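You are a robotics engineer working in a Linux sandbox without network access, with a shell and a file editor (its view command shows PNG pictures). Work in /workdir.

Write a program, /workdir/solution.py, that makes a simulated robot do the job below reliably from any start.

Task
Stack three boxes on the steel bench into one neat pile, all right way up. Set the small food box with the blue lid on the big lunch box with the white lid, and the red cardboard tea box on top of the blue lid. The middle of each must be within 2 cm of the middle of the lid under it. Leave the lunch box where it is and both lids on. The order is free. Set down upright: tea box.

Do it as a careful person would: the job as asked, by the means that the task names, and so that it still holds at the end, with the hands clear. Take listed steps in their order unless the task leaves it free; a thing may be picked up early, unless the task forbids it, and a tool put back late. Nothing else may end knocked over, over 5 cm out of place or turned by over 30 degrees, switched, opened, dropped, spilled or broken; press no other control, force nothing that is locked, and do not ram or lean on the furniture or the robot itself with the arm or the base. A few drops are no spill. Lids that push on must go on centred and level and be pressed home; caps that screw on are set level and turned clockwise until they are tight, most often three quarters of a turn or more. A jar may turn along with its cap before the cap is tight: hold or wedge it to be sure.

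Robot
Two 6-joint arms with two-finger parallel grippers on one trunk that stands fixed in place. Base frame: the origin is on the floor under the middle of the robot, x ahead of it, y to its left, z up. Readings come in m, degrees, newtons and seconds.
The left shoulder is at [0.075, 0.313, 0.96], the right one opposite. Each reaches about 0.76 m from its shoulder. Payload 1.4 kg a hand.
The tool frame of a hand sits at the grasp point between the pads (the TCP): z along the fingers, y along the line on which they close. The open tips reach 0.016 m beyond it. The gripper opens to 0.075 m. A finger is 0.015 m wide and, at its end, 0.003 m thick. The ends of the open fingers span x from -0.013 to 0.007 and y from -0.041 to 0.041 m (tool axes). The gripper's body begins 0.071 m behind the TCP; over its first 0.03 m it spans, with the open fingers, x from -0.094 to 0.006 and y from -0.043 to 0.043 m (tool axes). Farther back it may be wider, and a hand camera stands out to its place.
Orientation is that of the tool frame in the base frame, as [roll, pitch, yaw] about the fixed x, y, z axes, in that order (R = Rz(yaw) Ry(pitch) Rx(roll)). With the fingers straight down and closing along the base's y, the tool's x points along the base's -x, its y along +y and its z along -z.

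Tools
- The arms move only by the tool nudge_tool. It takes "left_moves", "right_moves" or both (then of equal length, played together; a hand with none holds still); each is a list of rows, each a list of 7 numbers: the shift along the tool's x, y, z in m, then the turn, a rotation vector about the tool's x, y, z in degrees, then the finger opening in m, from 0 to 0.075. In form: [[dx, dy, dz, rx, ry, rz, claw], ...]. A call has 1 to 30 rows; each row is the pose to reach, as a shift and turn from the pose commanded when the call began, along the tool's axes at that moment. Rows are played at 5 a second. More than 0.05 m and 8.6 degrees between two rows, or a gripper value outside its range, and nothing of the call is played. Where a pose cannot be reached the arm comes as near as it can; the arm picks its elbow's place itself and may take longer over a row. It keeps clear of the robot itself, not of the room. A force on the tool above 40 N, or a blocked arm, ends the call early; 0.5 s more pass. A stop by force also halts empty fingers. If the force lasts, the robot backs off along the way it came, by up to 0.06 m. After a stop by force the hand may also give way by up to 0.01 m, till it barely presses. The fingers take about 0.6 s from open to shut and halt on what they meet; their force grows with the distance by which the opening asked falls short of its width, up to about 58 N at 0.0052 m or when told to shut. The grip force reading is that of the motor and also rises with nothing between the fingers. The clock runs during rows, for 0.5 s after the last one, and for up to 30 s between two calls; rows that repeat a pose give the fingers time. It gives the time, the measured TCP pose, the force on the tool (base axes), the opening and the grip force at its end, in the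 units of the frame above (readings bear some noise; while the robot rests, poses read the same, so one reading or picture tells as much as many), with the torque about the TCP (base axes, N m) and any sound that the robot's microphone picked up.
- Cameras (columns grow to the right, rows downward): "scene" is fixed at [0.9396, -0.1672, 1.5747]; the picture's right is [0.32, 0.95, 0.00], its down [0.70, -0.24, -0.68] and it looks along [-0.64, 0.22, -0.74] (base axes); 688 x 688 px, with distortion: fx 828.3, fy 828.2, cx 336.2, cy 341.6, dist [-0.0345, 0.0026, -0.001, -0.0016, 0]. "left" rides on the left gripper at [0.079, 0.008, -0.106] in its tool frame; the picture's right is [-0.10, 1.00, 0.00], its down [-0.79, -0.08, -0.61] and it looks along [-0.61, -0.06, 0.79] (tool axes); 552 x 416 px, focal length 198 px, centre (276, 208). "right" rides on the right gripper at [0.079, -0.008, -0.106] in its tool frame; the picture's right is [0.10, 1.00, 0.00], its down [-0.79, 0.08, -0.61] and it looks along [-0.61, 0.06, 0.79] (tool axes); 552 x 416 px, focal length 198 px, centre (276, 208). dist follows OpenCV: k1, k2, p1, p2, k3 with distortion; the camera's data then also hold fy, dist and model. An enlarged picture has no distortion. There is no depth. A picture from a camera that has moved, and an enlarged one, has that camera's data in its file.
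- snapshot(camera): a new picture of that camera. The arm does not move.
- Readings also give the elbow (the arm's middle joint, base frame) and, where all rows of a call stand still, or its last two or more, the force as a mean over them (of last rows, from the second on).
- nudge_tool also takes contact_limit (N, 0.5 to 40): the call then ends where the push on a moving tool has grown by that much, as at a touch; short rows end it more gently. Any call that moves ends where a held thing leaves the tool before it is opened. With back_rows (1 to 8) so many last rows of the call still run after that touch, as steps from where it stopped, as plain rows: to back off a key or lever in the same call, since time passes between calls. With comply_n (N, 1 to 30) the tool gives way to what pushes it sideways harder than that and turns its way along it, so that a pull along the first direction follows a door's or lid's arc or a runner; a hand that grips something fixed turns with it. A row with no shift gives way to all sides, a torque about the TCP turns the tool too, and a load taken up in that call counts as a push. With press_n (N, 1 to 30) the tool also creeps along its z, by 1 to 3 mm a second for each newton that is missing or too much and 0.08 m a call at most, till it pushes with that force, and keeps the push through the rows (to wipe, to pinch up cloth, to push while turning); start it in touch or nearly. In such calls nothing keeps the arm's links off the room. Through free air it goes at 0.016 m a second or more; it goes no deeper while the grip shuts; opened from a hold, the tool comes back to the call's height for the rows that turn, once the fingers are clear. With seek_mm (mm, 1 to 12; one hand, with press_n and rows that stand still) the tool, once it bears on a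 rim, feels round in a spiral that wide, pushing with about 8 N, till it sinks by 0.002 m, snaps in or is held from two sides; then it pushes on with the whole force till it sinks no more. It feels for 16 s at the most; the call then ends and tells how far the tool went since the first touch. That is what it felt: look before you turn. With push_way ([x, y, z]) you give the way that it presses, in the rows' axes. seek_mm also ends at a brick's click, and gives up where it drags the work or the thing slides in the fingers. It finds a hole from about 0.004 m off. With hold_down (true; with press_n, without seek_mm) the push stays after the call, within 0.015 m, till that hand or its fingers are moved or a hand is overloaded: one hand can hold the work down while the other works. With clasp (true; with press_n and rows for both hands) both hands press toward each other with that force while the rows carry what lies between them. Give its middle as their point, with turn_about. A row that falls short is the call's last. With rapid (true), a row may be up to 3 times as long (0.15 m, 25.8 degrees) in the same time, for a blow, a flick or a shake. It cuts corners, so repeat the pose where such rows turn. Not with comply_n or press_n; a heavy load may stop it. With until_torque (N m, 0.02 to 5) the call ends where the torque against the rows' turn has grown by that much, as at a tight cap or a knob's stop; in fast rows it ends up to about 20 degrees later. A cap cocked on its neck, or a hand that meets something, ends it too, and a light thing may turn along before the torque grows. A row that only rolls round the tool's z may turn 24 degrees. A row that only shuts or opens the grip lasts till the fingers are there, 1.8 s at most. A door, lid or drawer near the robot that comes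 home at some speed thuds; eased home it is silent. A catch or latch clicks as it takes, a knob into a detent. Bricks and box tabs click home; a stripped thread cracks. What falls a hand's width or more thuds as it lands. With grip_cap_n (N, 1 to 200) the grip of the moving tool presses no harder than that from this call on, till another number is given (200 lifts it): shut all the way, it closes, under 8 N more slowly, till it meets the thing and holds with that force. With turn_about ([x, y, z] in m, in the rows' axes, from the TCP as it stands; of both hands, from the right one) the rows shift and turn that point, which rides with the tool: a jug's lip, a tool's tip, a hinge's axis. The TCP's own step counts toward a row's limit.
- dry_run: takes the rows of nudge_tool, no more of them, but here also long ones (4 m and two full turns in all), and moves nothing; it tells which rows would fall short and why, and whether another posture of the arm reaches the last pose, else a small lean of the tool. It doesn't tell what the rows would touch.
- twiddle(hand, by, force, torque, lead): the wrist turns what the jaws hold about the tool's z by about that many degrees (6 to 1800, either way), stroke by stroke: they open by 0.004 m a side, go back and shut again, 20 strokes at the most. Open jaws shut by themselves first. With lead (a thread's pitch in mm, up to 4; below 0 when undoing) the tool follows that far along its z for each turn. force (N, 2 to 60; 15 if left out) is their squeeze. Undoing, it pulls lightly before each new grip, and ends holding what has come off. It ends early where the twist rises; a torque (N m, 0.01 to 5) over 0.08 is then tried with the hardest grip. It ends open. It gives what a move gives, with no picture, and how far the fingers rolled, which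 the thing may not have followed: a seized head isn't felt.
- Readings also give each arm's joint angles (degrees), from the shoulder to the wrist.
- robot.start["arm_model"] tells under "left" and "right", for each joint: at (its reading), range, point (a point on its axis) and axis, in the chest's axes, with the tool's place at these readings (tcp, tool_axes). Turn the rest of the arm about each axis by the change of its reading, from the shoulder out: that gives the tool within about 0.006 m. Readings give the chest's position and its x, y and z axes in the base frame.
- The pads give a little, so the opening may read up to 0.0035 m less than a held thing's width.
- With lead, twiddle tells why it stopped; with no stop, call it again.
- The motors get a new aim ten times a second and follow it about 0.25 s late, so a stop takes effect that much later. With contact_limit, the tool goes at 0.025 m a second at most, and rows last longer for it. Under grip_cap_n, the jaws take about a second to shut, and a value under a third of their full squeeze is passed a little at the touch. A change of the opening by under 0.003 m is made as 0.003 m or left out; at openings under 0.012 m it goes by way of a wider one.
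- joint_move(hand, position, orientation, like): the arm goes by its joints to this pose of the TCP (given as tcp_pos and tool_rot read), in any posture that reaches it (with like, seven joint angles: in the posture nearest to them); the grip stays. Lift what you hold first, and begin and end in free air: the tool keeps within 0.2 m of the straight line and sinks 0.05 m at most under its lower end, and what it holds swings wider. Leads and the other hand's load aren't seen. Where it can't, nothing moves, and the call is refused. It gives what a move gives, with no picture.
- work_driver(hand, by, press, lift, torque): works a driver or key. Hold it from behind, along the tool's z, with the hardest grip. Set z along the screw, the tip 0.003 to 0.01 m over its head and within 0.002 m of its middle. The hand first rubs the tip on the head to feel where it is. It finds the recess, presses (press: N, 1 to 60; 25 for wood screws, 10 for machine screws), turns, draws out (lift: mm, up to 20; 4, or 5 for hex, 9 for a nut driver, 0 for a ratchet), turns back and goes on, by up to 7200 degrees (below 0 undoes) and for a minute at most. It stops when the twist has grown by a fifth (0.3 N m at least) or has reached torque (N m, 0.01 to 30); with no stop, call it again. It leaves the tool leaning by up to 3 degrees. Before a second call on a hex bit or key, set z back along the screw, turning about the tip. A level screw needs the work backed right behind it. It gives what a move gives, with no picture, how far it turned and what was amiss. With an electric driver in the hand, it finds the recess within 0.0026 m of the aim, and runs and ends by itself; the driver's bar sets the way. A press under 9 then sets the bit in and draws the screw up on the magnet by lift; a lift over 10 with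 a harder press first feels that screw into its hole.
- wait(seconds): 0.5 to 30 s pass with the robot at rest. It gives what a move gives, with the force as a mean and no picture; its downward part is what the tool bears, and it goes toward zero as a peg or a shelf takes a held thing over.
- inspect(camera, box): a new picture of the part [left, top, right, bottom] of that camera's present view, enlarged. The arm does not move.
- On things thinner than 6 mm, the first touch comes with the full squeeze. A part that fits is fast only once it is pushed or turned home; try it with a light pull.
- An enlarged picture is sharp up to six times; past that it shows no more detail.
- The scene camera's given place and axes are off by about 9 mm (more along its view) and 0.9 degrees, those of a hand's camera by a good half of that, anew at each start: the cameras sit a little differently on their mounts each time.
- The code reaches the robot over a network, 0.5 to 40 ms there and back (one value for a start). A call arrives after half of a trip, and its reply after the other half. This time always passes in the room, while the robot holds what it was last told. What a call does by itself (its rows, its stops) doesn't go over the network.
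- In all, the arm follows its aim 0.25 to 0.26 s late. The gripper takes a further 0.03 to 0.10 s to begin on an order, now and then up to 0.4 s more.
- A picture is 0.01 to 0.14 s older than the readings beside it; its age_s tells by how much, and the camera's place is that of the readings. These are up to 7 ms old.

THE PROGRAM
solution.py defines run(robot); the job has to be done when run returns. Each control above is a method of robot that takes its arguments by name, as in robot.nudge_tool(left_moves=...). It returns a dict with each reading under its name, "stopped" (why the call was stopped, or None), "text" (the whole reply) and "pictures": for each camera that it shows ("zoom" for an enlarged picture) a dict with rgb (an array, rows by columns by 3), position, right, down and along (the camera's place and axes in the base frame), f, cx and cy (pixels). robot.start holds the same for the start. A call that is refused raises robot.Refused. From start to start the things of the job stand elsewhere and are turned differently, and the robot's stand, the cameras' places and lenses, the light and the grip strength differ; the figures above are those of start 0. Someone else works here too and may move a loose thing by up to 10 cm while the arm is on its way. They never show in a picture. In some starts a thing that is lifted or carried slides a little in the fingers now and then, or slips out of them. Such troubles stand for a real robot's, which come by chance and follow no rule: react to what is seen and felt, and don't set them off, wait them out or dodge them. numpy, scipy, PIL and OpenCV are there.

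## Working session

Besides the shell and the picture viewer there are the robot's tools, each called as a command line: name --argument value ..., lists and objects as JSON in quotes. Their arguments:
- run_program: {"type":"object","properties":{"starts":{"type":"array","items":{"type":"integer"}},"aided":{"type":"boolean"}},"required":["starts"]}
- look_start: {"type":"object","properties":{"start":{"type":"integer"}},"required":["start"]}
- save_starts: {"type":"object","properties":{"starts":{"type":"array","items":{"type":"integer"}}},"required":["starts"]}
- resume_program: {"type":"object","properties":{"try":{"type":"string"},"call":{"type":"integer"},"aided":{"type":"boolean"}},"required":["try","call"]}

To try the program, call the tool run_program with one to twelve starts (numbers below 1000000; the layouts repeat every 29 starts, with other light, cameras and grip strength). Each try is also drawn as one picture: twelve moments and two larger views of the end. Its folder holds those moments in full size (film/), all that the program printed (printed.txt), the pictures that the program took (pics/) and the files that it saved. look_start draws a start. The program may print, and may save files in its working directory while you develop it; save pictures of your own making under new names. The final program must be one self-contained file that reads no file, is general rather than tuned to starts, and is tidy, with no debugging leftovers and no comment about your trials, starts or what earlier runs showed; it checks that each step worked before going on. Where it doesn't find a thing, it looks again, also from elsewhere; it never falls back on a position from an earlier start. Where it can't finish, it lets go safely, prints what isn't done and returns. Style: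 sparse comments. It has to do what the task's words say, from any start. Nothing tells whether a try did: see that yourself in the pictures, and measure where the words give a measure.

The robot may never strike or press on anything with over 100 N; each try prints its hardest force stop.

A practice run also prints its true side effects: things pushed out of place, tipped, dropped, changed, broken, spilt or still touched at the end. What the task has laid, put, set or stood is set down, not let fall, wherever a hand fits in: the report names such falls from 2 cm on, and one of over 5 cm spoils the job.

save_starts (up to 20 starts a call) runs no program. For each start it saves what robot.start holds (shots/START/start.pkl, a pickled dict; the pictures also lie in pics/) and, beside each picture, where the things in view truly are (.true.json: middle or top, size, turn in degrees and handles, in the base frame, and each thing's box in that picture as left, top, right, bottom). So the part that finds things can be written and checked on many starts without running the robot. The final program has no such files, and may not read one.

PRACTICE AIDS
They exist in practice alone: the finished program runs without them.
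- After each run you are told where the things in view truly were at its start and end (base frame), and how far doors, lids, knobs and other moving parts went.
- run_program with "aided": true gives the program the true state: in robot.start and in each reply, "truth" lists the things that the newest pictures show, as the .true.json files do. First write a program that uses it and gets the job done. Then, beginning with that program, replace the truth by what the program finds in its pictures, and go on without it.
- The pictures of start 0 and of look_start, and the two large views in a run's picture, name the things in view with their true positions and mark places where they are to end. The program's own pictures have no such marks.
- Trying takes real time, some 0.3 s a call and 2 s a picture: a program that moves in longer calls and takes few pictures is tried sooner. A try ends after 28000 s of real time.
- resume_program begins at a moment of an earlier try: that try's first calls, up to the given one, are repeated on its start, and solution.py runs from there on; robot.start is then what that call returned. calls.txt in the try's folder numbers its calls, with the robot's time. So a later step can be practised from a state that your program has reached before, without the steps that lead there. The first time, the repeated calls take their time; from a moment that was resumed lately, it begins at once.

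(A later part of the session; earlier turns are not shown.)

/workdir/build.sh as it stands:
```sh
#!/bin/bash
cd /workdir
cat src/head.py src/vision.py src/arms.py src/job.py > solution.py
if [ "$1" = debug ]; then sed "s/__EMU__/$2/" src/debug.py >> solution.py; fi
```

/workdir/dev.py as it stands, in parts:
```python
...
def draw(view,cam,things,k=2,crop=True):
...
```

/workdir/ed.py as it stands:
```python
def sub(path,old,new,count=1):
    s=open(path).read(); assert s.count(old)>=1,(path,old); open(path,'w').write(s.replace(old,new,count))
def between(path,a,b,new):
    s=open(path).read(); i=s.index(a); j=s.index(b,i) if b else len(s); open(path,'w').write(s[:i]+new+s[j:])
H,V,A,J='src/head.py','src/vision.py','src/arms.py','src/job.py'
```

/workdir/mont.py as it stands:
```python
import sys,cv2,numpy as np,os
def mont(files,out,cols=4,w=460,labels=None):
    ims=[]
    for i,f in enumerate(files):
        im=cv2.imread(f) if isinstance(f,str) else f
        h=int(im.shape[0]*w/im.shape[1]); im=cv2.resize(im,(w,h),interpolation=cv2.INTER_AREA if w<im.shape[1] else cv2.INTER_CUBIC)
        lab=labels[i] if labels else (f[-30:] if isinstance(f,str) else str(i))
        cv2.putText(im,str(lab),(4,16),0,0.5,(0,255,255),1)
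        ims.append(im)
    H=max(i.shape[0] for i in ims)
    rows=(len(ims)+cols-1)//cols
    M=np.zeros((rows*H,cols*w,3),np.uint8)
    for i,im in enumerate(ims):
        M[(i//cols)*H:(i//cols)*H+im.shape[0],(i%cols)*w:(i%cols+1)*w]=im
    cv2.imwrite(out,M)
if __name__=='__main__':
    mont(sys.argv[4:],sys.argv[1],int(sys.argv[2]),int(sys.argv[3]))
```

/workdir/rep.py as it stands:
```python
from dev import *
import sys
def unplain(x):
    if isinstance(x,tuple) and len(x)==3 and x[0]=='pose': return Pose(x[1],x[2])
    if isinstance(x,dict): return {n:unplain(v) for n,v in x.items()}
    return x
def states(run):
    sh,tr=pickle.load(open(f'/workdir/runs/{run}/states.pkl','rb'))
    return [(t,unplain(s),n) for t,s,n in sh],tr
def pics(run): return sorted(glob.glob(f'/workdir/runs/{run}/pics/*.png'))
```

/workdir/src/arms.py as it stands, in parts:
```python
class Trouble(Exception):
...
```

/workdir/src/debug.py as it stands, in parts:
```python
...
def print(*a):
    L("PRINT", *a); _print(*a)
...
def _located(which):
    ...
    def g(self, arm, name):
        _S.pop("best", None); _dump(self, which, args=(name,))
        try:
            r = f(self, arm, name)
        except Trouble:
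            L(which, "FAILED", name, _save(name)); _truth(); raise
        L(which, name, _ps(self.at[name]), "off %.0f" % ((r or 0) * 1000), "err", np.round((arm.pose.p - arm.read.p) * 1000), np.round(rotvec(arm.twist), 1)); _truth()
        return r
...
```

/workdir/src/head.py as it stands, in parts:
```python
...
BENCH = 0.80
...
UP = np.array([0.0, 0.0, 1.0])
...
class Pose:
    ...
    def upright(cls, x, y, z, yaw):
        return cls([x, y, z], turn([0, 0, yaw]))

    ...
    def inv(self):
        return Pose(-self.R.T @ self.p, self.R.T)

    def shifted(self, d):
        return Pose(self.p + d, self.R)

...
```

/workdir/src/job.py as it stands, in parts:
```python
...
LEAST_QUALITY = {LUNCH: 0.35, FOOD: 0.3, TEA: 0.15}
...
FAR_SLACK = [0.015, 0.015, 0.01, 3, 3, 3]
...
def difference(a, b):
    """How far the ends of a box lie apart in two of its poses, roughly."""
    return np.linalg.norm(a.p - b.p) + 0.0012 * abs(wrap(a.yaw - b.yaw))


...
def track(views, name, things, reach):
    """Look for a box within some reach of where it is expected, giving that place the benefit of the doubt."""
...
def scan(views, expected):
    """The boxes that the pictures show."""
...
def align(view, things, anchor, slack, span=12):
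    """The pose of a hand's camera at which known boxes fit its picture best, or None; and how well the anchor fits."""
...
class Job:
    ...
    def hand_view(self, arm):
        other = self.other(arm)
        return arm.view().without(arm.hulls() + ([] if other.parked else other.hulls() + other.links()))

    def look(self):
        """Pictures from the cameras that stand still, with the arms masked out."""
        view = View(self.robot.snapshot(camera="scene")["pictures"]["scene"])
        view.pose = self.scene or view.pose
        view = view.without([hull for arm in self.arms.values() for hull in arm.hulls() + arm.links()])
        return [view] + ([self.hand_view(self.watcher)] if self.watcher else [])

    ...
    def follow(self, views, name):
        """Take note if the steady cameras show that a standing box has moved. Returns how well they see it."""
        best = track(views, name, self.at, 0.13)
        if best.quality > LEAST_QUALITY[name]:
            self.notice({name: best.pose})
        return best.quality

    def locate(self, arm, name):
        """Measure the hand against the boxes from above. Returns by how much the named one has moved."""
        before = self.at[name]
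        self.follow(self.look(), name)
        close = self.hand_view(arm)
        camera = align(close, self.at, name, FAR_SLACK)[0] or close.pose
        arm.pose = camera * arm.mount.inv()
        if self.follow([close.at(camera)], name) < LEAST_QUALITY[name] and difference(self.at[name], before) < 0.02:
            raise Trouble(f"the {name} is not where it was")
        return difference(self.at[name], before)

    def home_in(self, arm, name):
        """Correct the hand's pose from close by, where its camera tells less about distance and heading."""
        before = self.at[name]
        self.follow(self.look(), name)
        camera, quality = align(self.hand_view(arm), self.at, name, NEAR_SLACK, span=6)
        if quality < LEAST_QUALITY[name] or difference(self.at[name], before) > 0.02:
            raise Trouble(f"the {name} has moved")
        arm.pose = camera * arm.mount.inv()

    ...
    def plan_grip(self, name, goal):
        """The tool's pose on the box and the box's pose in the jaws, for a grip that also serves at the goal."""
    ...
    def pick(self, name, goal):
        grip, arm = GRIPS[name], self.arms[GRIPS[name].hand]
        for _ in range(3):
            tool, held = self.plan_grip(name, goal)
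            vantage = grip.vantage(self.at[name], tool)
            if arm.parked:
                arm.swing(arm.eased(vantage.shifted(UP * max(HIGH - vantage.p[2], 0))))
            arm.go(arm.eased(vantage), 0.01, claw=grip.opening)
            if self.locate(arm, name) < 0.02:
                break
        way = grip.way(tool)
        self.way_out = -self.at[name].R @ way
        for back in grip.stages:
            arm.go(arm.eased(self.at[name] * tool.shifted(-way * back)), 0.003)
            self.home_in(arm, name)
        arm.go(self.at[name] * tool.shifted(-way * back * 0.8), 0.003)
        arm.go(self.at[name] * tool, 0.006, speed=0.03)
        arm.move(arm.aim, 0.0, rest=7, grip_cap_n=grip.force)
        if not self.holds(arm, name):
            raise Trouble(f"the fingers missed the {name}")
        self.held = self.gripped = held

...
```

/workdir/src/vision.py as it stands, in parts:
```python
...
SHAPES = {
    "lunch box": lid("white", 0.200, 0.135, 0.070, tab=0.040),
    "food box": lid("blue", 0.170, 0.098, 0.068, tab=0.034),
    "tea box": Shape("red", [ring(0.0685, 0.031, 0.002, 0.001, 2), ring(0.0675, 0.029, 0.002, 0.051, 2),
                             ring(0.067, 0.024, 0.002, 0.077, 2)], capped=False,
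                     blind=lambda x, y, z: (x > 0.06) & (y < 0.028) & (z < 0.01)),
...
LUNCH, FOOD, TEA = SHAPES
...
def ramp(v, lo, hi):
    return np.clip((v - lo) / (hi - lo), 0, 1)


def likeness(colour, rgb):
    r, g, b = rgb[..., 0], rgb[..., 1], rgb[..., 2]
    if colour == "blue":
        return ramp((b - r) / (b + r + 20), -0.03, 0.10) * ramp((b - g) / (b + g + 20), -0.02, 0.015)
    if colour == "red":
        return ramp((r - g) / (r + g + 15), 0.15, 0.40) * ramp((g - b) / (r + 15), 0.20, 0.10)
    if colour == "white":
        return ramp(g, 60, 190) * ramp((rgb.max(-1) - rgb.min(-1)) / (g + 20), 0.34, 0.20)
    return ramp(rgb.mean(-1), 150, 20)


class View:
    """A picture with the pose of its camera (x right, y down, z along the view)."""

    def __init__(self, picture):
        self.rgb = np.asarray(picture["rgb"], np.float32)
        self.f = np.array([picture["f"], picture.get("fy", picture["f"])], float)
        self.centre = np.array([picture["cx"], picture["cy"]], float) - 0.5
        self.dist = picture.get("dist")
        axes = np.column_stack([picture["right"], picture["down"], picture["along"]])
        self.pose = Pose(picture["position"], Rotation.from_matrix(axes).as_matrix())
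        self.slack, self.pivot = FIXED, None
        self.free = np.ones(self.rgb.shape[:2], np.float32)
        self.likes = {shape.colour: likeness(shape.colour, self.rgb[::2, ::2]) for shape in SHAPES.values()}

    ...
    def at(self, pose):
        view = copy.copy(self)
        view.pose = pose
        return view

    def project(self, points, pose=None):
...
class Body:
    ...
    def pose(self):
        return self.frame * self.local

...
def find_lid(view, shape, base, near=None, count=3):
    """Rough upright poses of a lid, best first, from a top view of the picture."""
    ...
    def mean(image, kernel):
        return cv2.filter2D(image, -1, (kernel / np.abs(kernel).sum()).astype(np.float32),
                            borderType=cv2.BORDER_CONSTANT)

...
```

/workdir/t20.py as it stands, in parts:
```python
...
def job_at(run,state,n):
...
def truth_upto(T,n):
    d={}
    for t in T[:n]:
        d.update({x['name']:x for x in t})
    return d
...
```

```bash
cd /workdir && python - <<'E'
from ed import *
between(V,'def likeness(colour, rgb):','class View:','''def balanced(rgb):
    """A picture without its colour cast, with its brightest unclipped parts taken for white."""
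    pixels = np.clip(rgb[::3, ::3].reshape(-1, 3), 1, None)
    brightness = pixels.min(1) * (pixels.max(1) < 250)
    bright = pixels[brightness >= np.percentile(brightness, 90)]
    white = np.median(bright / bright[:, 1:2], axis=0)
    return np.minimum(rgb / white, 255 / white.max())


def likeness(colour, rgb):
    r, g, b = rgb[..., 0], rgb[..., 1], rgb[..., 2]
    if colour == "blue":
        return ramp((b - r) / (b + r + 20), 0.02, 0.14) * ramp((b - g) / (b + g + 20), 0.01, 0.045)
    if colour == "red":
        return ramp((r - g) / (r + g + 15), 0.13, 0.38) * ramp((g - b) / (r + 15), 0.18, 0.08)
    if colour == "white":
        return ramp(g, 60, 190) * ramp((rgb.max(-1) - rgb.min(-1)) / (g + 20), 0.30, 0.16)
    return ramp(rgb.mean(-1), 150, 20)


''')
sub(V,'self.rgb = np.asarray(picture["rgb"], np.float32)','self.rgb = balanced(np.asarray(picture["rgb"], np.float32))')
E
export OMP_NUM_THREADS=1 OPENBLAS_NUM_THREADS=1
(python t33.py scan 018 019 020 021 024 025 > /tmp/new_scan.txt 2>&1 & python t33.py near 024 025 > /tmp/new_near.txt 2>&1; wait); cat /tmp/new_scan.txt /tmp/new_near.txt
```

```text
018_start16 ['food box q0.50 e61']
021_start250 ['tea box q0.20 e13']
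lunch box 41 
 [0.513  0.5933 0.7525 0.826 ]
food box 41 
 [0.4973 0.6062 0.7659 0.8204]
tea box 41 
 [0.2019 0.4115 0.5112 0.5983]
024_start33 locate tea box [0.06 0.01 0.01 0.  ]
024_start35 locate tea box [0.  0.  0.6 0. ]
024_start38 locate tea box [0.   0.15 0.   0.  ]
024_start41 locate tea box [0.12 0.   0.   0.  ]
024_start46 locate food box [0.17 0.   0.05 0.11]
024_start46 locate tea box [0.07 0.   0.   0.  ]
food box 61 
 [[0.1668 0.646  0.7691 0.8115]
 [0.     0.0007 0.7498 0.8299]
 [0.     0.0528 0.8257 0.8392]
 [0.1051 0.6524 0.7688 0.8101]]
tea box 47 
 [[0.     0.0636 0.4534 0.698 ]
 [0.     0.     0.2749 0.5193]
 [0.     0.0024 0.4767 0.5802]
 [0.     0.     0.2809 0.4246]]
```

```bash
cd /workdir && cat > t34.py <<'E'
from t20 import *
ims=[]
for run in sys.argv[1:]:
    S,T=states(run);tag,s,n=S[0];job=job_at(run,s,n-1);job.scene=None;job.watcher=None
    v=job.look()[0];found=scan([v],{});t=truth_upto(T,n+3)
    print(run,{k:(p.p,round(p.yaw)) for k,p in found.items()},{k:x['centre'] for k,x in t.items()})
    im=draw(v,v.pose,[(SHAPES[k],p) for k,p in found.items()],1,False);cv2.imwrite(f'/tmp/{run}.jpg',im)
E
sed -n 20,30p dev.py; python t34.py 018_start16 021_start250 025_start104 && python mont.py v/a.jpg 3 480 /tmp/018_start16.jpg /tmp/021_start250.jpg /tmp/025_start104.jpg
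```

```text
    if crop:
        U=np.vstack(U);c=(U.min(0)+U.max(0))/2;h=(U.max(0)-U.min(0)).max()/2+15*k
        im=cv2.getRectSubPix(im,(int(2*h),int(2*h)),tuple(map(float,c)))
    return im
018_start16 {'lunch box': (array([ 0.4771, -0.0608,  0.8   ]), 91), 'food box': (array([0.4635, 0.1611, 0.8   ]), 91), 'tea box': (array([ 0.4969, -0.354 ,  0.8   ]), 2)} {'food box': [0.48, 0.22, 0.83], 'tea box': [0.505, -0.318, 0.839], 'lunch box': [0.49, -0.01, 0.831]}
021_start250 {'lunch box': (array([0.5058, 0.0529, 0.8   ]), 89), 'food box': (array([0.4984, 0.2879, 0.8   ]), 89), 'tea box': (array([ 0.4942, -0.1406,  0.8   ]), -1)} {'food box': [0.48, 0.27, 0.83], 'tea box': [0.485, -0.15, 0.839], 'lunch box': [0.49, 0.04, 0.831]}
025_start104 {'lunch box': (array([0.5219, 0.0132, 0.8   ]), 89), 'food box': (array([0.5135, 0.2495, 0.8   ]), 90), 'tea box': (array([ 0.4274, -0.2564,  0.8   ]), 0)} {'food box': [0.53, 0.27, 0.83], 'tea box': [0.452, -0.224, 0.839], 'lunch box': [0.54, 0.04, 0.831]}
```

View /workdir/v/a.jpg

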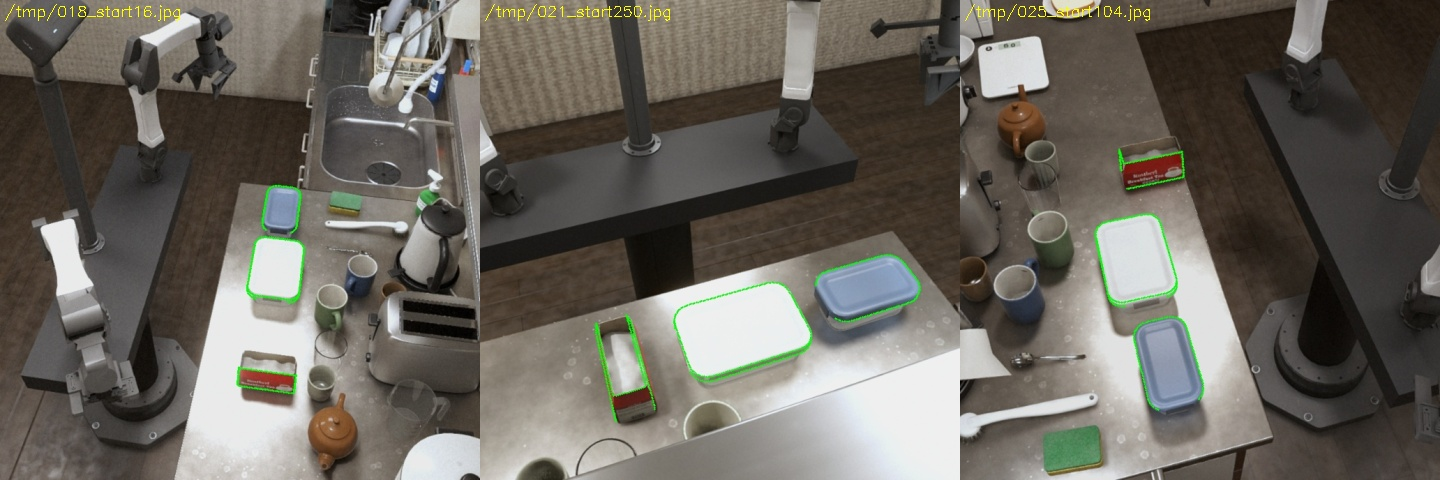

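```bash
cd /workdir && cat > t35.py <<'E'
"""scan from scratch under made-up camera faults"""
import t20
from t20 import *
part=int(sys.argv[1])
runs=sorted({os.path.basename(d)[4:]:os.path.basename(d) for r in ('018','019','020','021','024','025') for d in glob.glob(f'/workdir/runs/{r}*')}.values())[part::2]
rng=np.random.default_rng(part)
F={'warm':lambda x:x*[1.08,1,0.92],'cool':lambda x:x*[0.9,1,1.12],'green':lambda x:x*[0.95,1.03,0.95],'dark':lambda x:x*0.65,'bright':lambda x:x*1.25,
   'blur':lambda x:cv2.GaussianBlur(x,(0,0),1.2)+rng.normal(0,4,x.shape),'pale':lambda x:x*0.7+0.3*x.mean(2,keepdims=True)}
bad={k:0 for k in F}
for run in runs:
    S,T=states(run);tag,s,n=S[0];ref=None;line=[]
    for key,f in [(None,lambda x:x)]+list(F.items()):
        job=job_at(run,s,n-1);job.scene=None;job.watcher=None
        snap=job.robot.snapshot
        def shot(camera):
            r=snap(camera);p=r['pictures'][camera];p['rgb']=np.clip(f(p['rgb'].astype(np.float32)),0,255);return r
        job.robot.snapshot=shot
        found=scan(job.look(),{})
        if key is None: ref=found;continue
        for name in ref:
            if name not in found: line.append(f'{key}:{name} missing');bad[key]+=1
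            elif difference(found[name],ref[name])>0.015: line.append(f'{key}:{name} off {difference(found[name],ref[name])*1000:.0f}');bad[key]+=1
    if line: print(run,line,flush=True)
print(len(runs),bad)
E
export OMP_NUM_THREADS=1 OPENBLAS_NUM_THREADS=1
(timeout 570 python t35.py 0 > /tmp/s0.txt 2>&1 & timeout 570 python t35.py 1 > /tmp/s1.txt 2>&1; wait); cat /tmp/s0.txt /tmp/s1.txt
```

```text
018_start13 ['dark:food box missing']
019_start12 ['dark:lunch box missing', 'bright:food box missing']
020_start25 ['pale:food box missing']
021_start250 ['blur:tea box missing', 'pale:tea box missing']
024_start46 ['pale:food box missing']
025_start101 ['pale:food box missing']
025_start112 ['dark:food box missing', 'bright:food box missing']
21 {'warm': 0, 'cool': 0, 'green': 0, 'dark': 3, 'bright': 2, 'blur': 1, 'pale': 4}
20 {'warm': 0, 'cool': 0, 'green': 0, 'dark': 0, 'bright': 0, 'blur': 0, 'pale': 0}
```

```bash
cd /workdir && cat > t36.py <<'E'
from t20 import *
F={'dark':lambda x:x*0.65,'bright':lambda x:x*1.25,'pale':lambda x:x*0.7+0.3*x.mean(2,keepdims=True)}
files=[]
for run,key in [('018_start13','dark'),('019_start12','bright'),('019_start12','dark'),('025_start112','dark'),('020_start25','pale'),('025_start101','pale')]:
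    S,T=states(run);tag,s,n=S[0];job=job_at(run,s,n-1);job.scene=None;job.watcher=None
    snap=job.robot.snapshot
    def shot(camera):
        r=snap(camera);p=r['pictures'][camera];p['rgb']=np.clip(F[key](p['rgb'].astype(np.float32)),0,255);return r
    job.robot.snapshot=shot
    v=job.look()[0];t=truth_upto(T,n+3);name=LUNCH if (run,key)==('019_start12','dark') else FOOD
    g=find_lid(v,SHAPES[name],BENCH);tp=Pose.upright(*t[name]['centre'][:2],BENCH,90)
    m=track([v],name,{name:tp},0.04)
    print(run,key,[(p.p[:2],round(p.yaw)) for p in g],t[name]['centre'],'track %.2f'%m.quality,m.pose.p[:2])
    c=v.project(m.pose(UP*0.06));im=cv2.getRectSubPix(v.rgb[...,::-1].astype(np.uint8),(200,200),tuple(map(float,c)))
    lk=cv2.getRectSubPix((likeness(SHAPES[name].colour,v.rgb)*255).astype(np.uint8),(200,200),tuple(map(float,c)))
    f=f'/tmp/{run}{key}.jpg';cv2.imwrite(f,np.vstack([im,cv2.cvtColor(lk,cv2.COLOR_GRAY2BGR)]));files.append(f)
cv2.imwrite('v/a.jpg',np.hstack([cv2.imread(f) for f in files]))
E
python t36.py
```

```text
018_start13 dark [(array([0.414, 0.2  ]), 90)] [0.43, 0.22, 0.83] track 0.27 [0.4127 0.2018]
019_start12 bright [(array([0.816, 0.122]), 156)] [0.53, 0.27, 0.83] track 0.32 [0.5374 0.2877]
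019_start12 dark [(array([0.546, 0.068]), 90)] [0.54, 0.04, 0.831] track 0.31 [0.5426 0.0431]
025_start112 dark [(array([0.768, 0.122]), 12), (array([0.744, 0.08 ]), 108), (array([0.756, 0.152]), 48)] [0.48, 0.27, 0.83] track 0.20 [0.4926 0.2728]
020_start25 pale [(array([0.486, 0.29 ]), 90)] [0.48, 0.27, 0.83] track 0.20 [0.4868 0.2897]
025_start101 pale [(array([0.75 , 0.068]), 12)] [0.48, 0.22, 0.83] track 0.42 [0.4824 0.2234]
```

View /workdir/v/a.jpg

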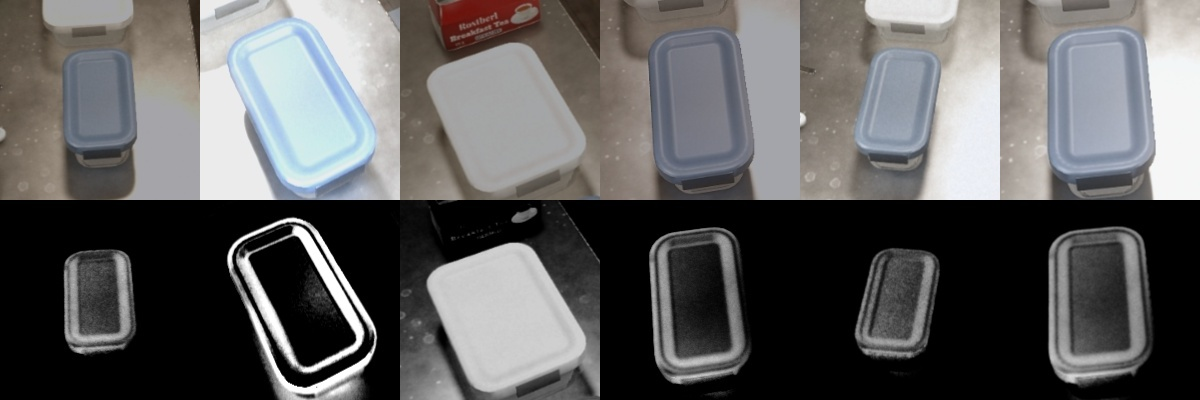

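```bash
cd /workdir && python - <<'E'
from ed import *
between(J,'    def locate(self, arm, name):','    def home_in(','''    def locate(self, arm, name):
        """Measure the hand against the boxes from above. Returns whether the named one is where it was expected."""
        before = self.at[name]
        self.follow(self.look(), name)
        close = self.hand_view(arm)
        camera = align(close, self.at, name, FAR_SLACK)[0] or close.pose
        arm.pose = camera * arm.mount.inv()
        return self.follow([close.at(camera)], name) > LEAST_QUALITY[name] and difference(self.at[name], before) < 0.02

''')
sub(J,'''        for _ in range(3):
            tool, held = self.plan_grip(name, goal)
            vantage = grip.vantage(self.at[name], tool)
''','''        for higher in (0, 0.02, 0.045):
            tool, held = self.plan_grip(name, goal)
            vantage = grip.vantage(self.at[name], tool).shifted(UP * higher)
''')
sub(J,'''            if self.locate(arm, name) < 0.02:
                break
''','''            if self.locate(arm, name):
                break
        else:
            raise Trouble(f"the {name} is not where it was")
''')
sub('src/debug.py','"off %.0f" % ((r or 0) * 1000)','r')
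E
./build.sh debug; awk 'length>120{print FILENAME": "FNR}' src/head.py src/vision.py src/arms.py src/job.py
```

```text
(no output)
```

run_program --starts '[104,114,115,116,117,118,119,120,121,122,123,124]' --aided true

```text
start 104: the program ran to its end; ended at 123 s after 121 calls; force stops 0; side effects: none; picture: runs/026_start104/film.png
truly, at the start (base frame, m): food box middle [0.53, 0.27, 0.83], turned -90.0 degrees; lid middle [0.54, 0.04, 0.861], turned -90.0 degrees; tea box middle [0.452, -0.224, 0.839], turned 0.0 degrees; lid middle [0.53, 0.27, 0.859], turned -90.0 degrees; handleless tea cup middle [0.685, -0.285, 0.839], turned -90.0 degrees; tumbler middle [0.7, -0.2, 0.846], turned -90.0 degrees; teapot lid middle [0.72, -0.408, 0.903], turned 80.0 degrees; teapot middle [0.72, -0.41, 0.847], turned 80.0 degrees; lunch box middle [0.54, 0.04, 0.831], turned -90.0 degrees; mug middle [0.7, -0.075, 0.847], turned -70.0 degrees; toaster browning dial middle [0.797, -0.19, 0.838], turned to 100.0 degrees (shut 0.0, open 250.0); toaster cancel button middle [0.8, -0.13, 0.838], slid to -0.0 (shut 0.0, open 0.002)
truly, at the end (base frame, m): food box middle [0.541, 0.037, 0.896], turned -91.0 degrees; lid middle [0.54, 0.04, 0.861], turned -90.0 degrees; tea box middle [0.54, 0.044, 0.973], turned 85.0 degrees; lid middle [0.541, 0.037, 0.925], turned -91.0 degrees
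truly, parts that move: toaster browning dial turns from 0 (shut) to 250 (open) degrees: 100 at the start, 100 to 100 on the way, 100 at the end; toaster cancel button slides from 0 (shut) to 2 (open) mm: -0 at the start, -0 to -0 on the way, -0 at the end; top bench unit drawer slides from 0 (shut) to 605 (open) mm: 0 at the start, 0 to 0 on the way, 0 at the end; kettle switch turns from 0 (shut) to 14 (open) degrees: 0 at the start, 0 to 0 on the way, 0 at the end; second bench unit drawer slides from 0 (shut) to 605 (open) mm: 0 at the start, 0 to 0 on the way, 0 at the end; toaster lever slides from 0 (shut) to 76 (open) mm: -0 at the start, -0 to -0 on the way, -0 at the end
Done: the food box stands on the lunch box, 3 mm from the middle.
Done: the tea box stands on the food box, 3 mm from the middle.

start 114: the program ran to its end; ended at 125 s after 120 calls; force stops 0; side effects: none; picture: runs/026_start114/film.png
truly, at the start (base frame, m): food box middle [0.43, 0.17, 0.83], turned -90.0 degrees; lid middle [0.44, -0.06, 0.861], turned -90.0 degrees; tea box middle [0.396, -0.387, 0.839], turned 0.0 degrees; lid middle [0.43, 0.17, 0.859], turned -90.0 degrees; lunch box middle [0.44, -0.06, 0.831], turned -90.0 degrees; sponge middle [0.62, 0.265, 0.816]; mug middle [0.6, -0.175, 0.847], turned -70.0 degrees; tumbler middle [0.6, -0.3, 0.846], turned -90.0 degrees
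truly, at the end (base frame, m): food box middle [0.441, -0.063, 0.896], turned -90.0 degrees; lid middle [0.44, -0.06, 0.861], turned -90.0 degrees; tea box middle [0.443, -0.057, 0.973], turned 91.0 degrees; lid middle [0.441, -0.063, 0.925], turned -90.0 degrees; teapot lid middle [0.62, -0.508, 0.903], turned 80.0 degrees
truly, parts that move: top bench unit drawer slides from 0 (shut) to 605 (open) mm: 0 at the start, 0 to 0 on the way, 0 at the end; kettle switch turns from 0 (shut) to 14 (open) degrees: 0 at the start, 0 to 0 on the way, 0 at the end; second bench unit drawer slides from 0 (shut) to 605 (open) mm: 0 at the start, 0 to 0 on the way, 0 at the end; toaster browning dial turns from 0 (shut) to 250 (open) degrees: 100 at the start, 100 to 100 on the way, 100 at the end; toaster lever slides from 0 (shut) to 76 (open) mm: -0 at the start, -0 to -0 on the way, -0 at the end; kettle lid turns from 0 (shut) to 82 (open) degrees: -0 at the start, -0 to -0 on the way, -0 at the end
Done: the food box stands on the lunch box, 3 mm from the middle.
Done: the tea box stands on the food box, 6 mm from the middle.

start 115: the program ran to its end; ended at 267 s after 250 calls; force stops 0; side effects: none; picture: runs/026_start115/film.png
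truly, at the start (base frame, m): food box middle [0.48, 0.17, 0.83], turned -90.0 degrees; lid middle [0.49, -0.06, 0.861], turned -90.0 degrees; tea box middle [0.387, -0.31, 0.839], turned 0.0 degrees; lid middle [0.48, 0.17, 0.859], turned -90.0 degrees; tumbler middle [0.65, -0.3, 0.846], turned -90.0 degrees; handleless tea cup middle [0.635, -0.385, 0.839], turned -90.0 degrees; mug middle [0.65, -0.175, 0.847], turned -70.0 degrees; lunch box middle [0.49, -0.06, 0.831], turned -90.0 degrees; teapot lid middle [0.67, -0.508, 0.903], turned 80.0 degrees; teapot middle [0.67, -0.51, 0.847], turned 80.0 degrees; top bench unit drawer middle [0.647, -0.072, 0.688], slid to 0.0 (shut 0.0, open 0.605); mug middle [0.71, -0.06, 0.847], turned -120.0 degrees; toaster lever middle [0.856, -0.26, 0.926], slid to -0.0 (shut 0.0, open 0.076); handleless tea cup middle [0.805, -0.105, 0.839], turned -90.0 degrees; measuring jug middle [0.85, -0.435, 0.862], turned 10.0 degrees; toaster middle [0.887, -0.26, 0.895], turned -90.0 degrees
truly, at the end (base frame, m): food box middle [0.491, -0.063, 0.896], turned -89.0 degrees; lid middle [0.49, -0.06, 0.861], turned -90.0 degrees; tea box middle [0.361, -0.311, 0.839], turned -3.0 degrees; lid middle [0.491, -0.063, 0.925], turned -89.0 degrees
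truly, parts that move: top bench unit drawer slides from 0 (shut) to 605 (open) mm: 0 at the start, 0 to 0 on the way, 0 at the end; toaster lever slides from 0 (shut) to 76 (open) mm: -0 at the start, -0 to -0 on the way, -0 at the end; second bench unit drawer slides from 0 (shut) to 605 (open) mm: 0 at the start, 0 to 0 on the way, 0 at the end; kettle switch turns from 0 (shut) to 14 (open) degrees: 0 at the start, 0 to 0 on the way, 0 at the end; toaster browning dial turns from 0 (shut) to 250 (open) degrees: 100 at the start, 100 to 100 on the way, 100 at the end
Looking again: the right arm was stopped (stopped in row 7 (right hand): the held thing left the tool; the commanded pose is now the measured one).
Looking again: the right arm was stopped (it fell short).
Looking again: the right arm was stopped (it fell short).
Looking again: the right arm was stopped (it fell short).
Looking again: the right arm was stopped (it fell short).
Looking again: the right arm was stopped (it fell short).
Looking again: the right arm was stopped (it fell short).
Done: the food box stands on the lunch box, 3 mm from the middle.
Not done: the tea box does not stand on the middle of the food box.

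start 116: the program ran to its end; ended at 127 s after 121 calls; force stops 0; side effects: none; picture: runs/026_start116/film.png
truly, at the start (base frame, m): food box middle [0.48, 0.22, 0.83], turned -90.0 degrees; lid middle [0.49, -0.01, 0.861], turned -90.0 degrees; tea box middle [0.509, -0.169, 0.839], turned 0.0 degrees; lid middle [0.48, 0.22, 0.859], turned -90.0 degrees; handleless tea cup middle [0.635, -0.335, 0.839], turned -90.0 degrees; tumbler middle [0.65, -0.25, 0.846], turned -90.0 degrees; lunch box middle [0.49, -0.01, 0.831], turned -90.0 degrees; mug middle [0.65, -0.125, 0.847], turned -70.0 degrees; teapot lid middle [0.67, -0.458, 0.903], turned 80.0 degrees; teapot middle [0.67, -0.46, 0.847], turned 80.0 degrees; toaster browning dial middle [0.747, -0.24, 0.838], turned to 100.0 degrees (shut 0.0, open 250.0); toaster cancel button middle [0.75, -0.18, 0.838], slid to -0.0 (shut 0.0, open 0.002); top bench unit drawer middle [0.647, -0.022, 0.688], slid to 0.0 (shut 0.0, open 0.605); mug middle [0.71, -0.01, 0.847], turned -120.0 degrees
truly, at the end (base frame, m): food box middle [0.49, -0.007, 0.896], turned -89.0 degrees; lid middle [0.49, -0.01, 0.861], turned -90.0 degrees; tea box middle [0.493, 0.002, 0.973], turned 85.0 degrees; lid middle [0.49, -0.007, 0.925], turned -89.0 degrees
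truly, parts that move: toaster browning dial turns from 0 (shut) to 250 (open) degrees: 100 at the start, 100 to 100 on the way, 100 at the end; toaster cancel button slides from 0 (shut) to 2 (open) mm: -0 at the start, -0 to -0 on the way, -0 at the end; top bench unit drawer slides from 0 (shut) to 605 (open) mm: 0 at the start, 0 to 0 on the way, 0 at the end; toaster lever slides from 0 (shut) to 76 (open) mm: -0 at the start, -0 to -0 on the way, -0 at the end; kettle switch turns from 0 (shut) to 14 (open) degrees: 0 at the start, 0 to 0 on the way, 0 at the end
Done: the food box stands on the lunch box, 5 mm from the middle.
Done: the tea box stands on the food box, 11 mm from the middle.

start 117: the program ran to its end; ended at 129 s after 126 calls; force stops 0; side effects: none; picture: runs/026_start117/film.png
truly, at the start (base frame, m): food box middle [0.48, 0.22, 0.83], turned -90.0 degrees; lid middle [0.49, -0.01, 0.861], turned -90.0 degrees; tea box middle [0.478, -0.315, 0.839], turned 0.0 degrees; lid middle [0.48, 0.22, 0.859], turned -90.0 degrees; lunch box middle [0.49, -0.01, 0.831], turned -90.0 degrees; mug middle [0.65, -0.125, 0.847], turned -70.0 degrees
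truly, at the end (base frame, m): food box middle [0.498, -0.007, 0.896], turned -89.0 degrees; lid middle [0.49, -0.01, 0.861], turned -90.0 degrees; tea box middle [0.5, -0.002, 0.973], turned 92.0 degrees; lid middle [0.498, -0.007, 0.925], turned -89.0 degrees
truly, parts that move: top bench unit drawer slides from 0 (shut) to 605 (open) mm: 0 at the start, 0 to 0 on the way, 0 at the end; toaster browning dial turns from 0 (shut) to 250 (open) degrees: 100 at the start, 100 to 100 on the way, 100 at the end; toaster lever slides from 0 (shut) to 76 (open) mm: -0 at the start, -0 to -0 on the way, -0 at the end; kettle switch turns from 0 (shut) to 14 (open) degrees: 0 at the start, 0 to 0 on the way, 0 at the end; kettle lid turns from 0 (shut) to 82 (open) degrees: -0 at the start, -0 to -0 on the way, -0 at the end; second bench unit drawer slides from 0 (shut) to 605 (open) mm: 0 at the start, 0 to 0 on the way, 0 at the end
Done: the food box stands on the lunch box, 7 mm from the middle.
Done: the tea box stands on the food box, 6 mm from the middle.

start 118: the program ran to its end; ended at 128 s after 126 calls; force stops 0; side effects: none; picture: runs/026_start118/film.png
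truly, at the start (base frame, m): food box middle [0.43, 0.22, 0.83], turned -90.0 degrees; lid middle [0.44, -0.01, 0.861], turned -90.0 degrees; tea box middle [0.407, -0.269, 0.839], turned 0.0 degrees; lid middle [0.43, 0.22, 0.859], turned -90.0 degrees; handleless tea cup middle [0.585, -0.335, 0.839], turned -90.0 degrees; tumbler middle [0.6, -0.25, 0.846], turned -90.0 degrees; teapot lid middle [0.62, -0.458, 0.903], turned 80.0 degrees; mug middle [0.6, -0.125, 0.847], turned -70.0 degrees; teapot middle [0.62, -0.46, 0.847], turned 80.0 degrees; lunch box middle [0.44, -0.01, 0.831], turned -90.0 degrees; toaster browning dial middle [0.697, -0.24, 0.838], turned to 100.0 degrees (shut 0.0, open 250.0); toaster cancel button middle [0.7, -0.18, 0.838], slid to -0.0 (shut 0.0, open 0.002); top bench unit drawer middle [0.597, -0.022, 0.688], slid to 0.0 (shut 0.0, open 0.605); measuring jug middle [0.8, -0.385, 0.862], turned 10.0 degrees; mug middle [0.66, -0.01, 0.847], turned -120.0 degrees; toaster lever middle [0.806, -0.21, 0.926], slid to -0.0 (shut 0.0, open 0.076)
truly, at the end (base frame, m): food box middle [0.44, -0.009, 0.896], turned -88.0 degrees; lid middle [0.44, -0.01, 0.861], turned -90.0 degrees; tea box middle [0.442, -0.007, 0.973], turned 92.0 degrees; lid middle [0.44, -0.009, 0.925], turned -88.0 degrees; teapot lid middle [0.62, -0.458, 0.903], turned 80.0 degrees
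truly, parts that move: toaster browning dial turns from 0 (shut) to 250 (open) degrees: 100 at the start, 100 to 100 on the way, 100 at the end; toaster cancel button slides from 0 (shut) to 2 (open) mm: -0 at the start, -0 to -0 on the way, -0 at the end; top bench unit drawer slides from 0 (shut) to 605 (open) mm: 0 at the start, 0 to 0 on the way, 0 at the end; toaster lever slides from 0 (shut) to 76 (open) mm: -0 at the start, -0 to -0 on the way, -0 at the end; second bench unit drawer slides from 0 (shut) to 605 (open) mm: 0 at the start, 0 to 0 on the way, 0 at the end; kettle switch turns from 0 (shut) to 14 (open) degrees: 0 at the start, 0 to 0 on the way, 0 at the end
Done: the food box stands on the lunch box, 2 mm from the middle.
Done: the tea box stands on the food box, 7 mm from the middle.

start 119: the program ran to its end; ended at 130 s after 125 calls; force stops 0; side effects: none; picture: runs/026_start119/film.png
truly, at the start (base frame, m): food box middle [0.48, 0.22, 0.83], turned -90.0 degrees; lid middle [0.49, -0.01, 0.861], turned -90.0 degrees; tea box middle [0.47, -0.247, 0.839], turned 0.0 degrees; lid middle [0.48, 0.22, 0.859], turned -90.0 degrees; handleless tea cup middle [0.635, -0.335, 0.839], turned -90.0 degrees; lunch box middle [0.49, -0.01, 0.831], turned -90.0 degrees; tumbler middle [0.65, -0.25, 0.846], turned -90.0 degrees; mug middle [0.65, -0.125, 0.847], turned -70.0 degrees; teapot lid middle [0.67, -0.458, 0.903], turned 80.0 degrees; teapot middle [0.67, -0.46, 0.847], turned 80.0 degrees; toaster browning dial middle [0.747, -0.24, 0.838], turned to 100.0 degrees (shut 0.0, open 250.0)
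truly, at the end (base frame, m): food box middle [0.493, -0.012, 0.896], turned -88.0 degrees; lid middle [0.49, -0.01, 0.861], turned -90.0 degrees; tea box middle [0.494, -0.009, 0.973], turned 90.0 degrees; lid middle [0.493, -0.012, 0.925], turned -88.0 degrees
truly, parts that move: toaster browning dial turns from 0 (shut) to 250 (open) degrees: 100 at the start, 100 to 100 on the way, 100 at the end; toaster cancel button slides from 0 (shut) to 2 (open) mm: -0 at the start, -0 to -0 on the way, -0 at the end; top bench unit drawer slides from 0 (shut) to 605 (open) mm: 0 at the start, 0 to 0 on the way, 0 at the end; kettle switch turns from 0 (shut) to 14 (open) degrees: 0 at the start, 0 to 0 on the way, 0 at the end; second bench unit drawer slides from 0 (shut) to 605 (open) mm: 0 at the start, 0 to 0 on the way, 0 at the end; toaster lever slides from 0 (shut) to 76 (open) mm: -0 at the start, -0 to -0 on the way, -0 at the end
Done: the food box stands on the lunch box, 2 mm from the middle.
Done: the tea box stands on the food box, 3 mm from the middle.

start 120: the program ran to its end; ended at 130 s after 127 calls; force stops 0; side effects: none; picture: runs/026_start120/film.png
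truly, at the start (base frame, m): food box middle [0.48, 0.22, 0.83], turned -90.0 degrees; lid middle [0.49, -0.01, 0.861], turned -90.0 degrees; tea box middle [0.491, -0.295, 0.839], turned 0.0 degrees; lid middle [0.48, 0.22, 0.859], turned -90.0 degrees; lunch box middle [0.49, -0.01, 0.831], turned -90.0 degrees; mug middle [0.65, -0.125, 0.847], turned -70.0 degrees
truly, at the end (base frame, m): food box middle [0.498, -0.007, 0.896], turned -86.0 degrees; lid middle [0.49, -0.01, 0.861], turned -90.0 degrees; tea box middle [0.496, -0.006, 0.973], turned 92.0 degrees; lid middle [0.498, -0.007, 0.925], turned -86.0 degrees
truly, parts that move: top bench unit drawer slides from 0 (shut) to 605 (open) mm: 0 at the start, 0 to 0 on the way, 0 at the end; second bench unit drawer slides from 0 (shut) to 605 (open) mm: 0 at the start, 0 to 0 on the way, 0 at the end; toaster browning dial turns from 0 (shut) to 250 (open) degrees: 100 at the start, 100 to 100 on the way, 100 at the end; toaster lever slides from 0 (shut) to 76 (open) mm: -0 at the start, -0 to -0 on the way, -0 at the end; kettle lid turns from 0 (shut) to 82 (open) degrees: -0 at the start, -0 to -0 on the way, -0 at the end
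Done: the food box stands on the lunch box, 8 mm from the middle.
Done: the tea box stands on the food box, 4 mm from the middle.

start 121: the program ran to its end; ended at 135 s after 124 calls; force stops 0; side effects: none; picture: runs/026_start121/film.png
truly, at the start (base frame, m): food box middle [0.43, 0.22, 0.83], turned -90.0 degrees; lid middle [0.44, -0.01, 0.861], turned -90.0 degrees; tea box middle [0.382, -0.176, 0.839], turned 0.0 degrees; lid middle [0.43, 0.22, 0.859], turned -90.0 degrees; handleless tea cup middle [0.585, -0.335, 0.839], turned -90.0 degrees; tumbler middle [0.6, -0.25, 0.846], turned -90.0 degrees; teapot lid middle [0.62, -0.458, 0.903], turned 80.0 degrees; mug middle [0.6, -0.125, 0.847], turned -70.0 degrees; teapot middle [0.62, -0.46, 0.847], turned 80.0 degrees; lunch box middle [0.44, -0.01, 0.831], turned -90.0 degrees; toaster browning dial middle [0.697, -0.24, 0.838], turned to 100.0 degrees (shut 0.0, open 250.0); sponge middle [0.62, 0.315, 0.816]; top bench unit drawer middle [0.597, -0.022, 0.688], slid to 0.0 (shut 0.0, open 0.605); mug middle [0.66, -0.01, 0.847], turned -120.0 degrees; measuring jug middle [0.8, -0.385, 0.862], turned 10.0 degrees; toaster lever middle [0.806, -0.21, 0.926], slid to -0.0 (shut 0.0, open 0.076)
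truly, at the end (base frame, m): food box middle [0.442, -0.01, 0.896], turned -91.0 degrees; lid middle [0.44, -0.01, 0.861], turned -90.0 degrees; tea box middle [0.441, -0.007, 0.973], turned 89.0 degrees; lid middle [0.442, -0.01, 0.925], turned -91.0 degrees; teapot lid middle [0.62, -0.458, 0.903], turned 80.0 degrees
truly, parts that move: toaster browning dial turns from 0 (shut) to 250 (open) degrees: 100 at the start, 100 to 100 on the way, 100 at the end; top bench unit drawer slides from 0 (shut) to 605 (open) mm: 0 at the start, 0 to 0 on the way, 0 at the end; toaster lever slides from 0 (shut) to 76 (open) mm: -0 at the start, -0 to -0 on the way, -0 at the end; second bench unit drawer slides from 0 (shut) to 605 (open) mm: 0 at the start, 0 to 0 on the way, 0 at the end; kettle switch turns from 0 (shut) to 14 (open) degrees: 0 at the start, 0 to 0 on the way, 0 at the end; kettle lid turns from 0 (shut) to 82 (open) degrees: -0 at the start, -0 to -0 on the way, -0 at the end
Done: the food box stands on the lunch box, 1 mm from the middle.
Done: the tea box stands on the food box, 5 mm from the middle.

start 122: the program ran to its end; ended at 130 s after 131 calls; force stops 0; side effects: none; picture: runs/026_start122/film.png
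truly, at the start (base frame, m): food box middle [0.48, 0.22, 0.83], turned -90.0 degrees; lid middle [0.49, -0.01, 0.861], turned -90.0 degrees; tea box middle [0.426, -0.291, 0.839], turned 0.0 degrees; lid middle [0.48, 0.22, 0.859], turned -90.0 degrees; handleless tea cup middle [0.635, -0.335, 0.839], turned -90.0 degrees; lunch box middle [0.49, -0.01, 0.831], turned -90.0 degrees; tumbler middle [0.65, -0.25, 0.846], turned -90.0 degrees; mug middle [0.65, -0.125, 0.847], turned -70.0 degrees; teapot lid middle [0.67, -0.458, 0.903], turned 80.0 degrees; teapot middle [0.67, -0.46, 0.847], turned 80.0 degrees; toaster browning dial middle [0.747, -0.24, 0.838], turned to 100.0 degrees (shut 0.0, open 250.0)
truly, at the end (base frame, m): food box middle [0.489, -0.009, 0.896], turned -88.0 degrees; lid middle [0.49, -0.01, 0.861], turned -90.0 degrees; tea box middle [0.492, -0.006, 0.973], turned 92.0 degrees; lid middle [0.489, -0.009, 0.925], turned -88.0 degrees
truly, parts that move: toaster browning dial turns from 0 (shut) to 250 (open) degrees: 100 at the start, 100 to 100 on the way, 100 at the end; toaster cancel button slides from 0 (shut) to 2 (open) mm: -0 at the start, -0 to -0 on the way, -0 at the end; top bench unit drawer slides from 0 (shut) to 605 (open) mm: 0 at the start, 0 to 0 on the way, 0 at the end; second bench unit drawer slides from 0 (shut) to 605 (open) mm: 0 at the start, 0 to 0 on the way, 0 at the end; kettle switch turns from 0 (shut) to 14 (open) degrees: 0 at the start, 0 to 0 on the way, 0 at the end; toaster lever slides from 0 (shut) to 76 (open) mm: -0 at the start, -0 to -0 on the way, -0 at the end
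Done: the food box stands on the lunch box, 2 mm from the middle.
Done: the tea box stands on the food box, 1 mm from the middle.

start 123: the program ran to its end; ended at 128 s after 121 calls; force stops 0; side effects: none; picture: runs/026_start123/film.png
truly, at the start (base frame, m): food box middle [0.48, 0.22, 0.83], turned -90.0 degrees; lid middle [0.49, -0.01, 0.861], turned -90.0 degrees; tea box middle [0.479, -0.185, 0.839], turned 0.0 degrees; lid middle [0.48, 0.22, 0.859], turned -90.0 degrees; handleless tea cup middle [0.635, -0.335, 0.839], turned -90.0 degrees; tumbler middle [0.65, -0.25, 0.846], turned -90.0 degrees; lunch box middle [0.49, -0.01, 0.831], turned -90.0 degrees; teapot lid middle [0.67, -0.458, 0.903], turned 80.0 degrees; mug middle [0.65, -0.125, 0.847], turned -70.0 degrees; teapot middle [0.67, -0.46, 0.847], turned 80.0 degrees; toaster browning dial middle [0.747, -0.24, 0.838], turned to 100.0 degrees (shut 0.0, open 250.0); toaster cancel button middle [0.75, -0.18, 0.838], slid to -0.0 (shut 0.0, open 0.002); sponge middle [0.67, 0.315, 0.816]; top bench unit drawer middle [0.647, -0.022, 0.688], slid to 0.0 (shut 0.0, open 0.605); mug middle [0.71, -0.01, 0.847], turned -120.0 degrees
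truly, at the end (base frame, m): food box middle [0.492, -0.011, 0.896], turned -89.0 degrees; lid middle [0.49, -0.01, 0.861], turned -90.0 degrees; tea box middle [0.494, -0.005, 0.973], turned 90.0 degrees; lid middle [0.492, -0.011, 0.925], turned -89.0 degrees
truly, parts that move: toaster browning dial turns from 0 (shut) to 250 (open) degrees: 100 at the start, 100 to 100 on the way, 100 at the end; toaster cancel button slides from 0 (shut) to 2 (open) mm: -0 at the start, -0 to -0 on the way, -0 at the end; top bench unit drawer slides from 0 (shut) to 605 (open) mm: 0 at the start, 0 to 0 on the way, 0 at the end; kettle switch turns from 0 (shut) to 14 (open) degrees: 0 at the start, 0 to 0 on the way, 0 at the end; second bench unit drawer slides from 0 (shut) to 605 (open) mm: 0 at the start, 0 to 0 on the way, 0 at the end; toaster lever slides from 0 (shut) to 76 (open) mm: -0 at the start, -0 to -0 on the way, -0 at the end
Done: the food box stands on the lunch box, 3 mm from the middle.
Done: the tea box stands on the food box, 8 mm from the middle.

start 124: the program ran to its end; ended at 126 s after 124 calls; force stops 0; side effects: none; picture: runs/026_start124/film.png
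truly, at the start (base frame, m): food box middle [0.48, 0.27, 0.83], turned -90.0 degrees; lid middle [0.49, 0.04, 0.861], turned -90.0 degrees; tea box middle [0.481, -0.25, 0.839], turned 0.0 degrees; lid middle [0.48, 0.27, 0.859], turned -90.0 degrees; handleless tea cup middle [0.635, -0.285, 0.839], turned -90.0 degrees; lunch box middle [0.49, 0.04, 0.831], turned -90.0 degrees; tumbler middle [0.65, -0.2, 0.846], turned -90.0 degrees; teapot lid middle [0.67, -0.408, 0.903], turned 80.0 degrees; teapot middle [0.67, -0.41, 0.847], turned 80.0 degrees; mug middle [0.65, -0.075, 0.847], turned -70.0 degrees; sponge middle [0.67, 0.365, 0.816]
truly, at the end (base frame, m): food box middle [0.498, 0.046, 0.896], turned -85.0 degrees; lid middle [0.49, 0.04, 0.861], turned -90.0 degrees; tea box middle [0.496, 0.05, 0.973], turned 94.0 degrees; lid middle [0.498, 0.046, 0.925], turned -85.0 degrees
truly, parts that move: toaster browning dial turns from 0 (shut) to 250 (open) degrees: 100 at the start, 100 to 100 on the way, 100 at the end; toaster cancel button slides from 0 (shut) to 2 (open) mm: -0 at the start, -0 to -0 on the way, -0 at the end; top bench unit drawer slides from 0 (shut) to 605 (open) mm: 0 at the start, 0 to 0 on the way, 0 at the end; second bench unit drawer slides from 0 (shut) to 605 (open) mm: 0 at the start, 0 to 0 on the way, 0 at the end; toaster lever slides from 0 (shut) to 76 (open) mm: -0 at the start, -0 to -0 on the way, -0 at the end; kettle switch turns from 0 (shut) to 14 (open) degrees: 0 at the start, 0 to 0 on the way, 0 at the end
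Done: the food box stands on the lunch box, 9 mm from the middle.
Done: the tea box stands on the food box, 9 mm from the middle.
```

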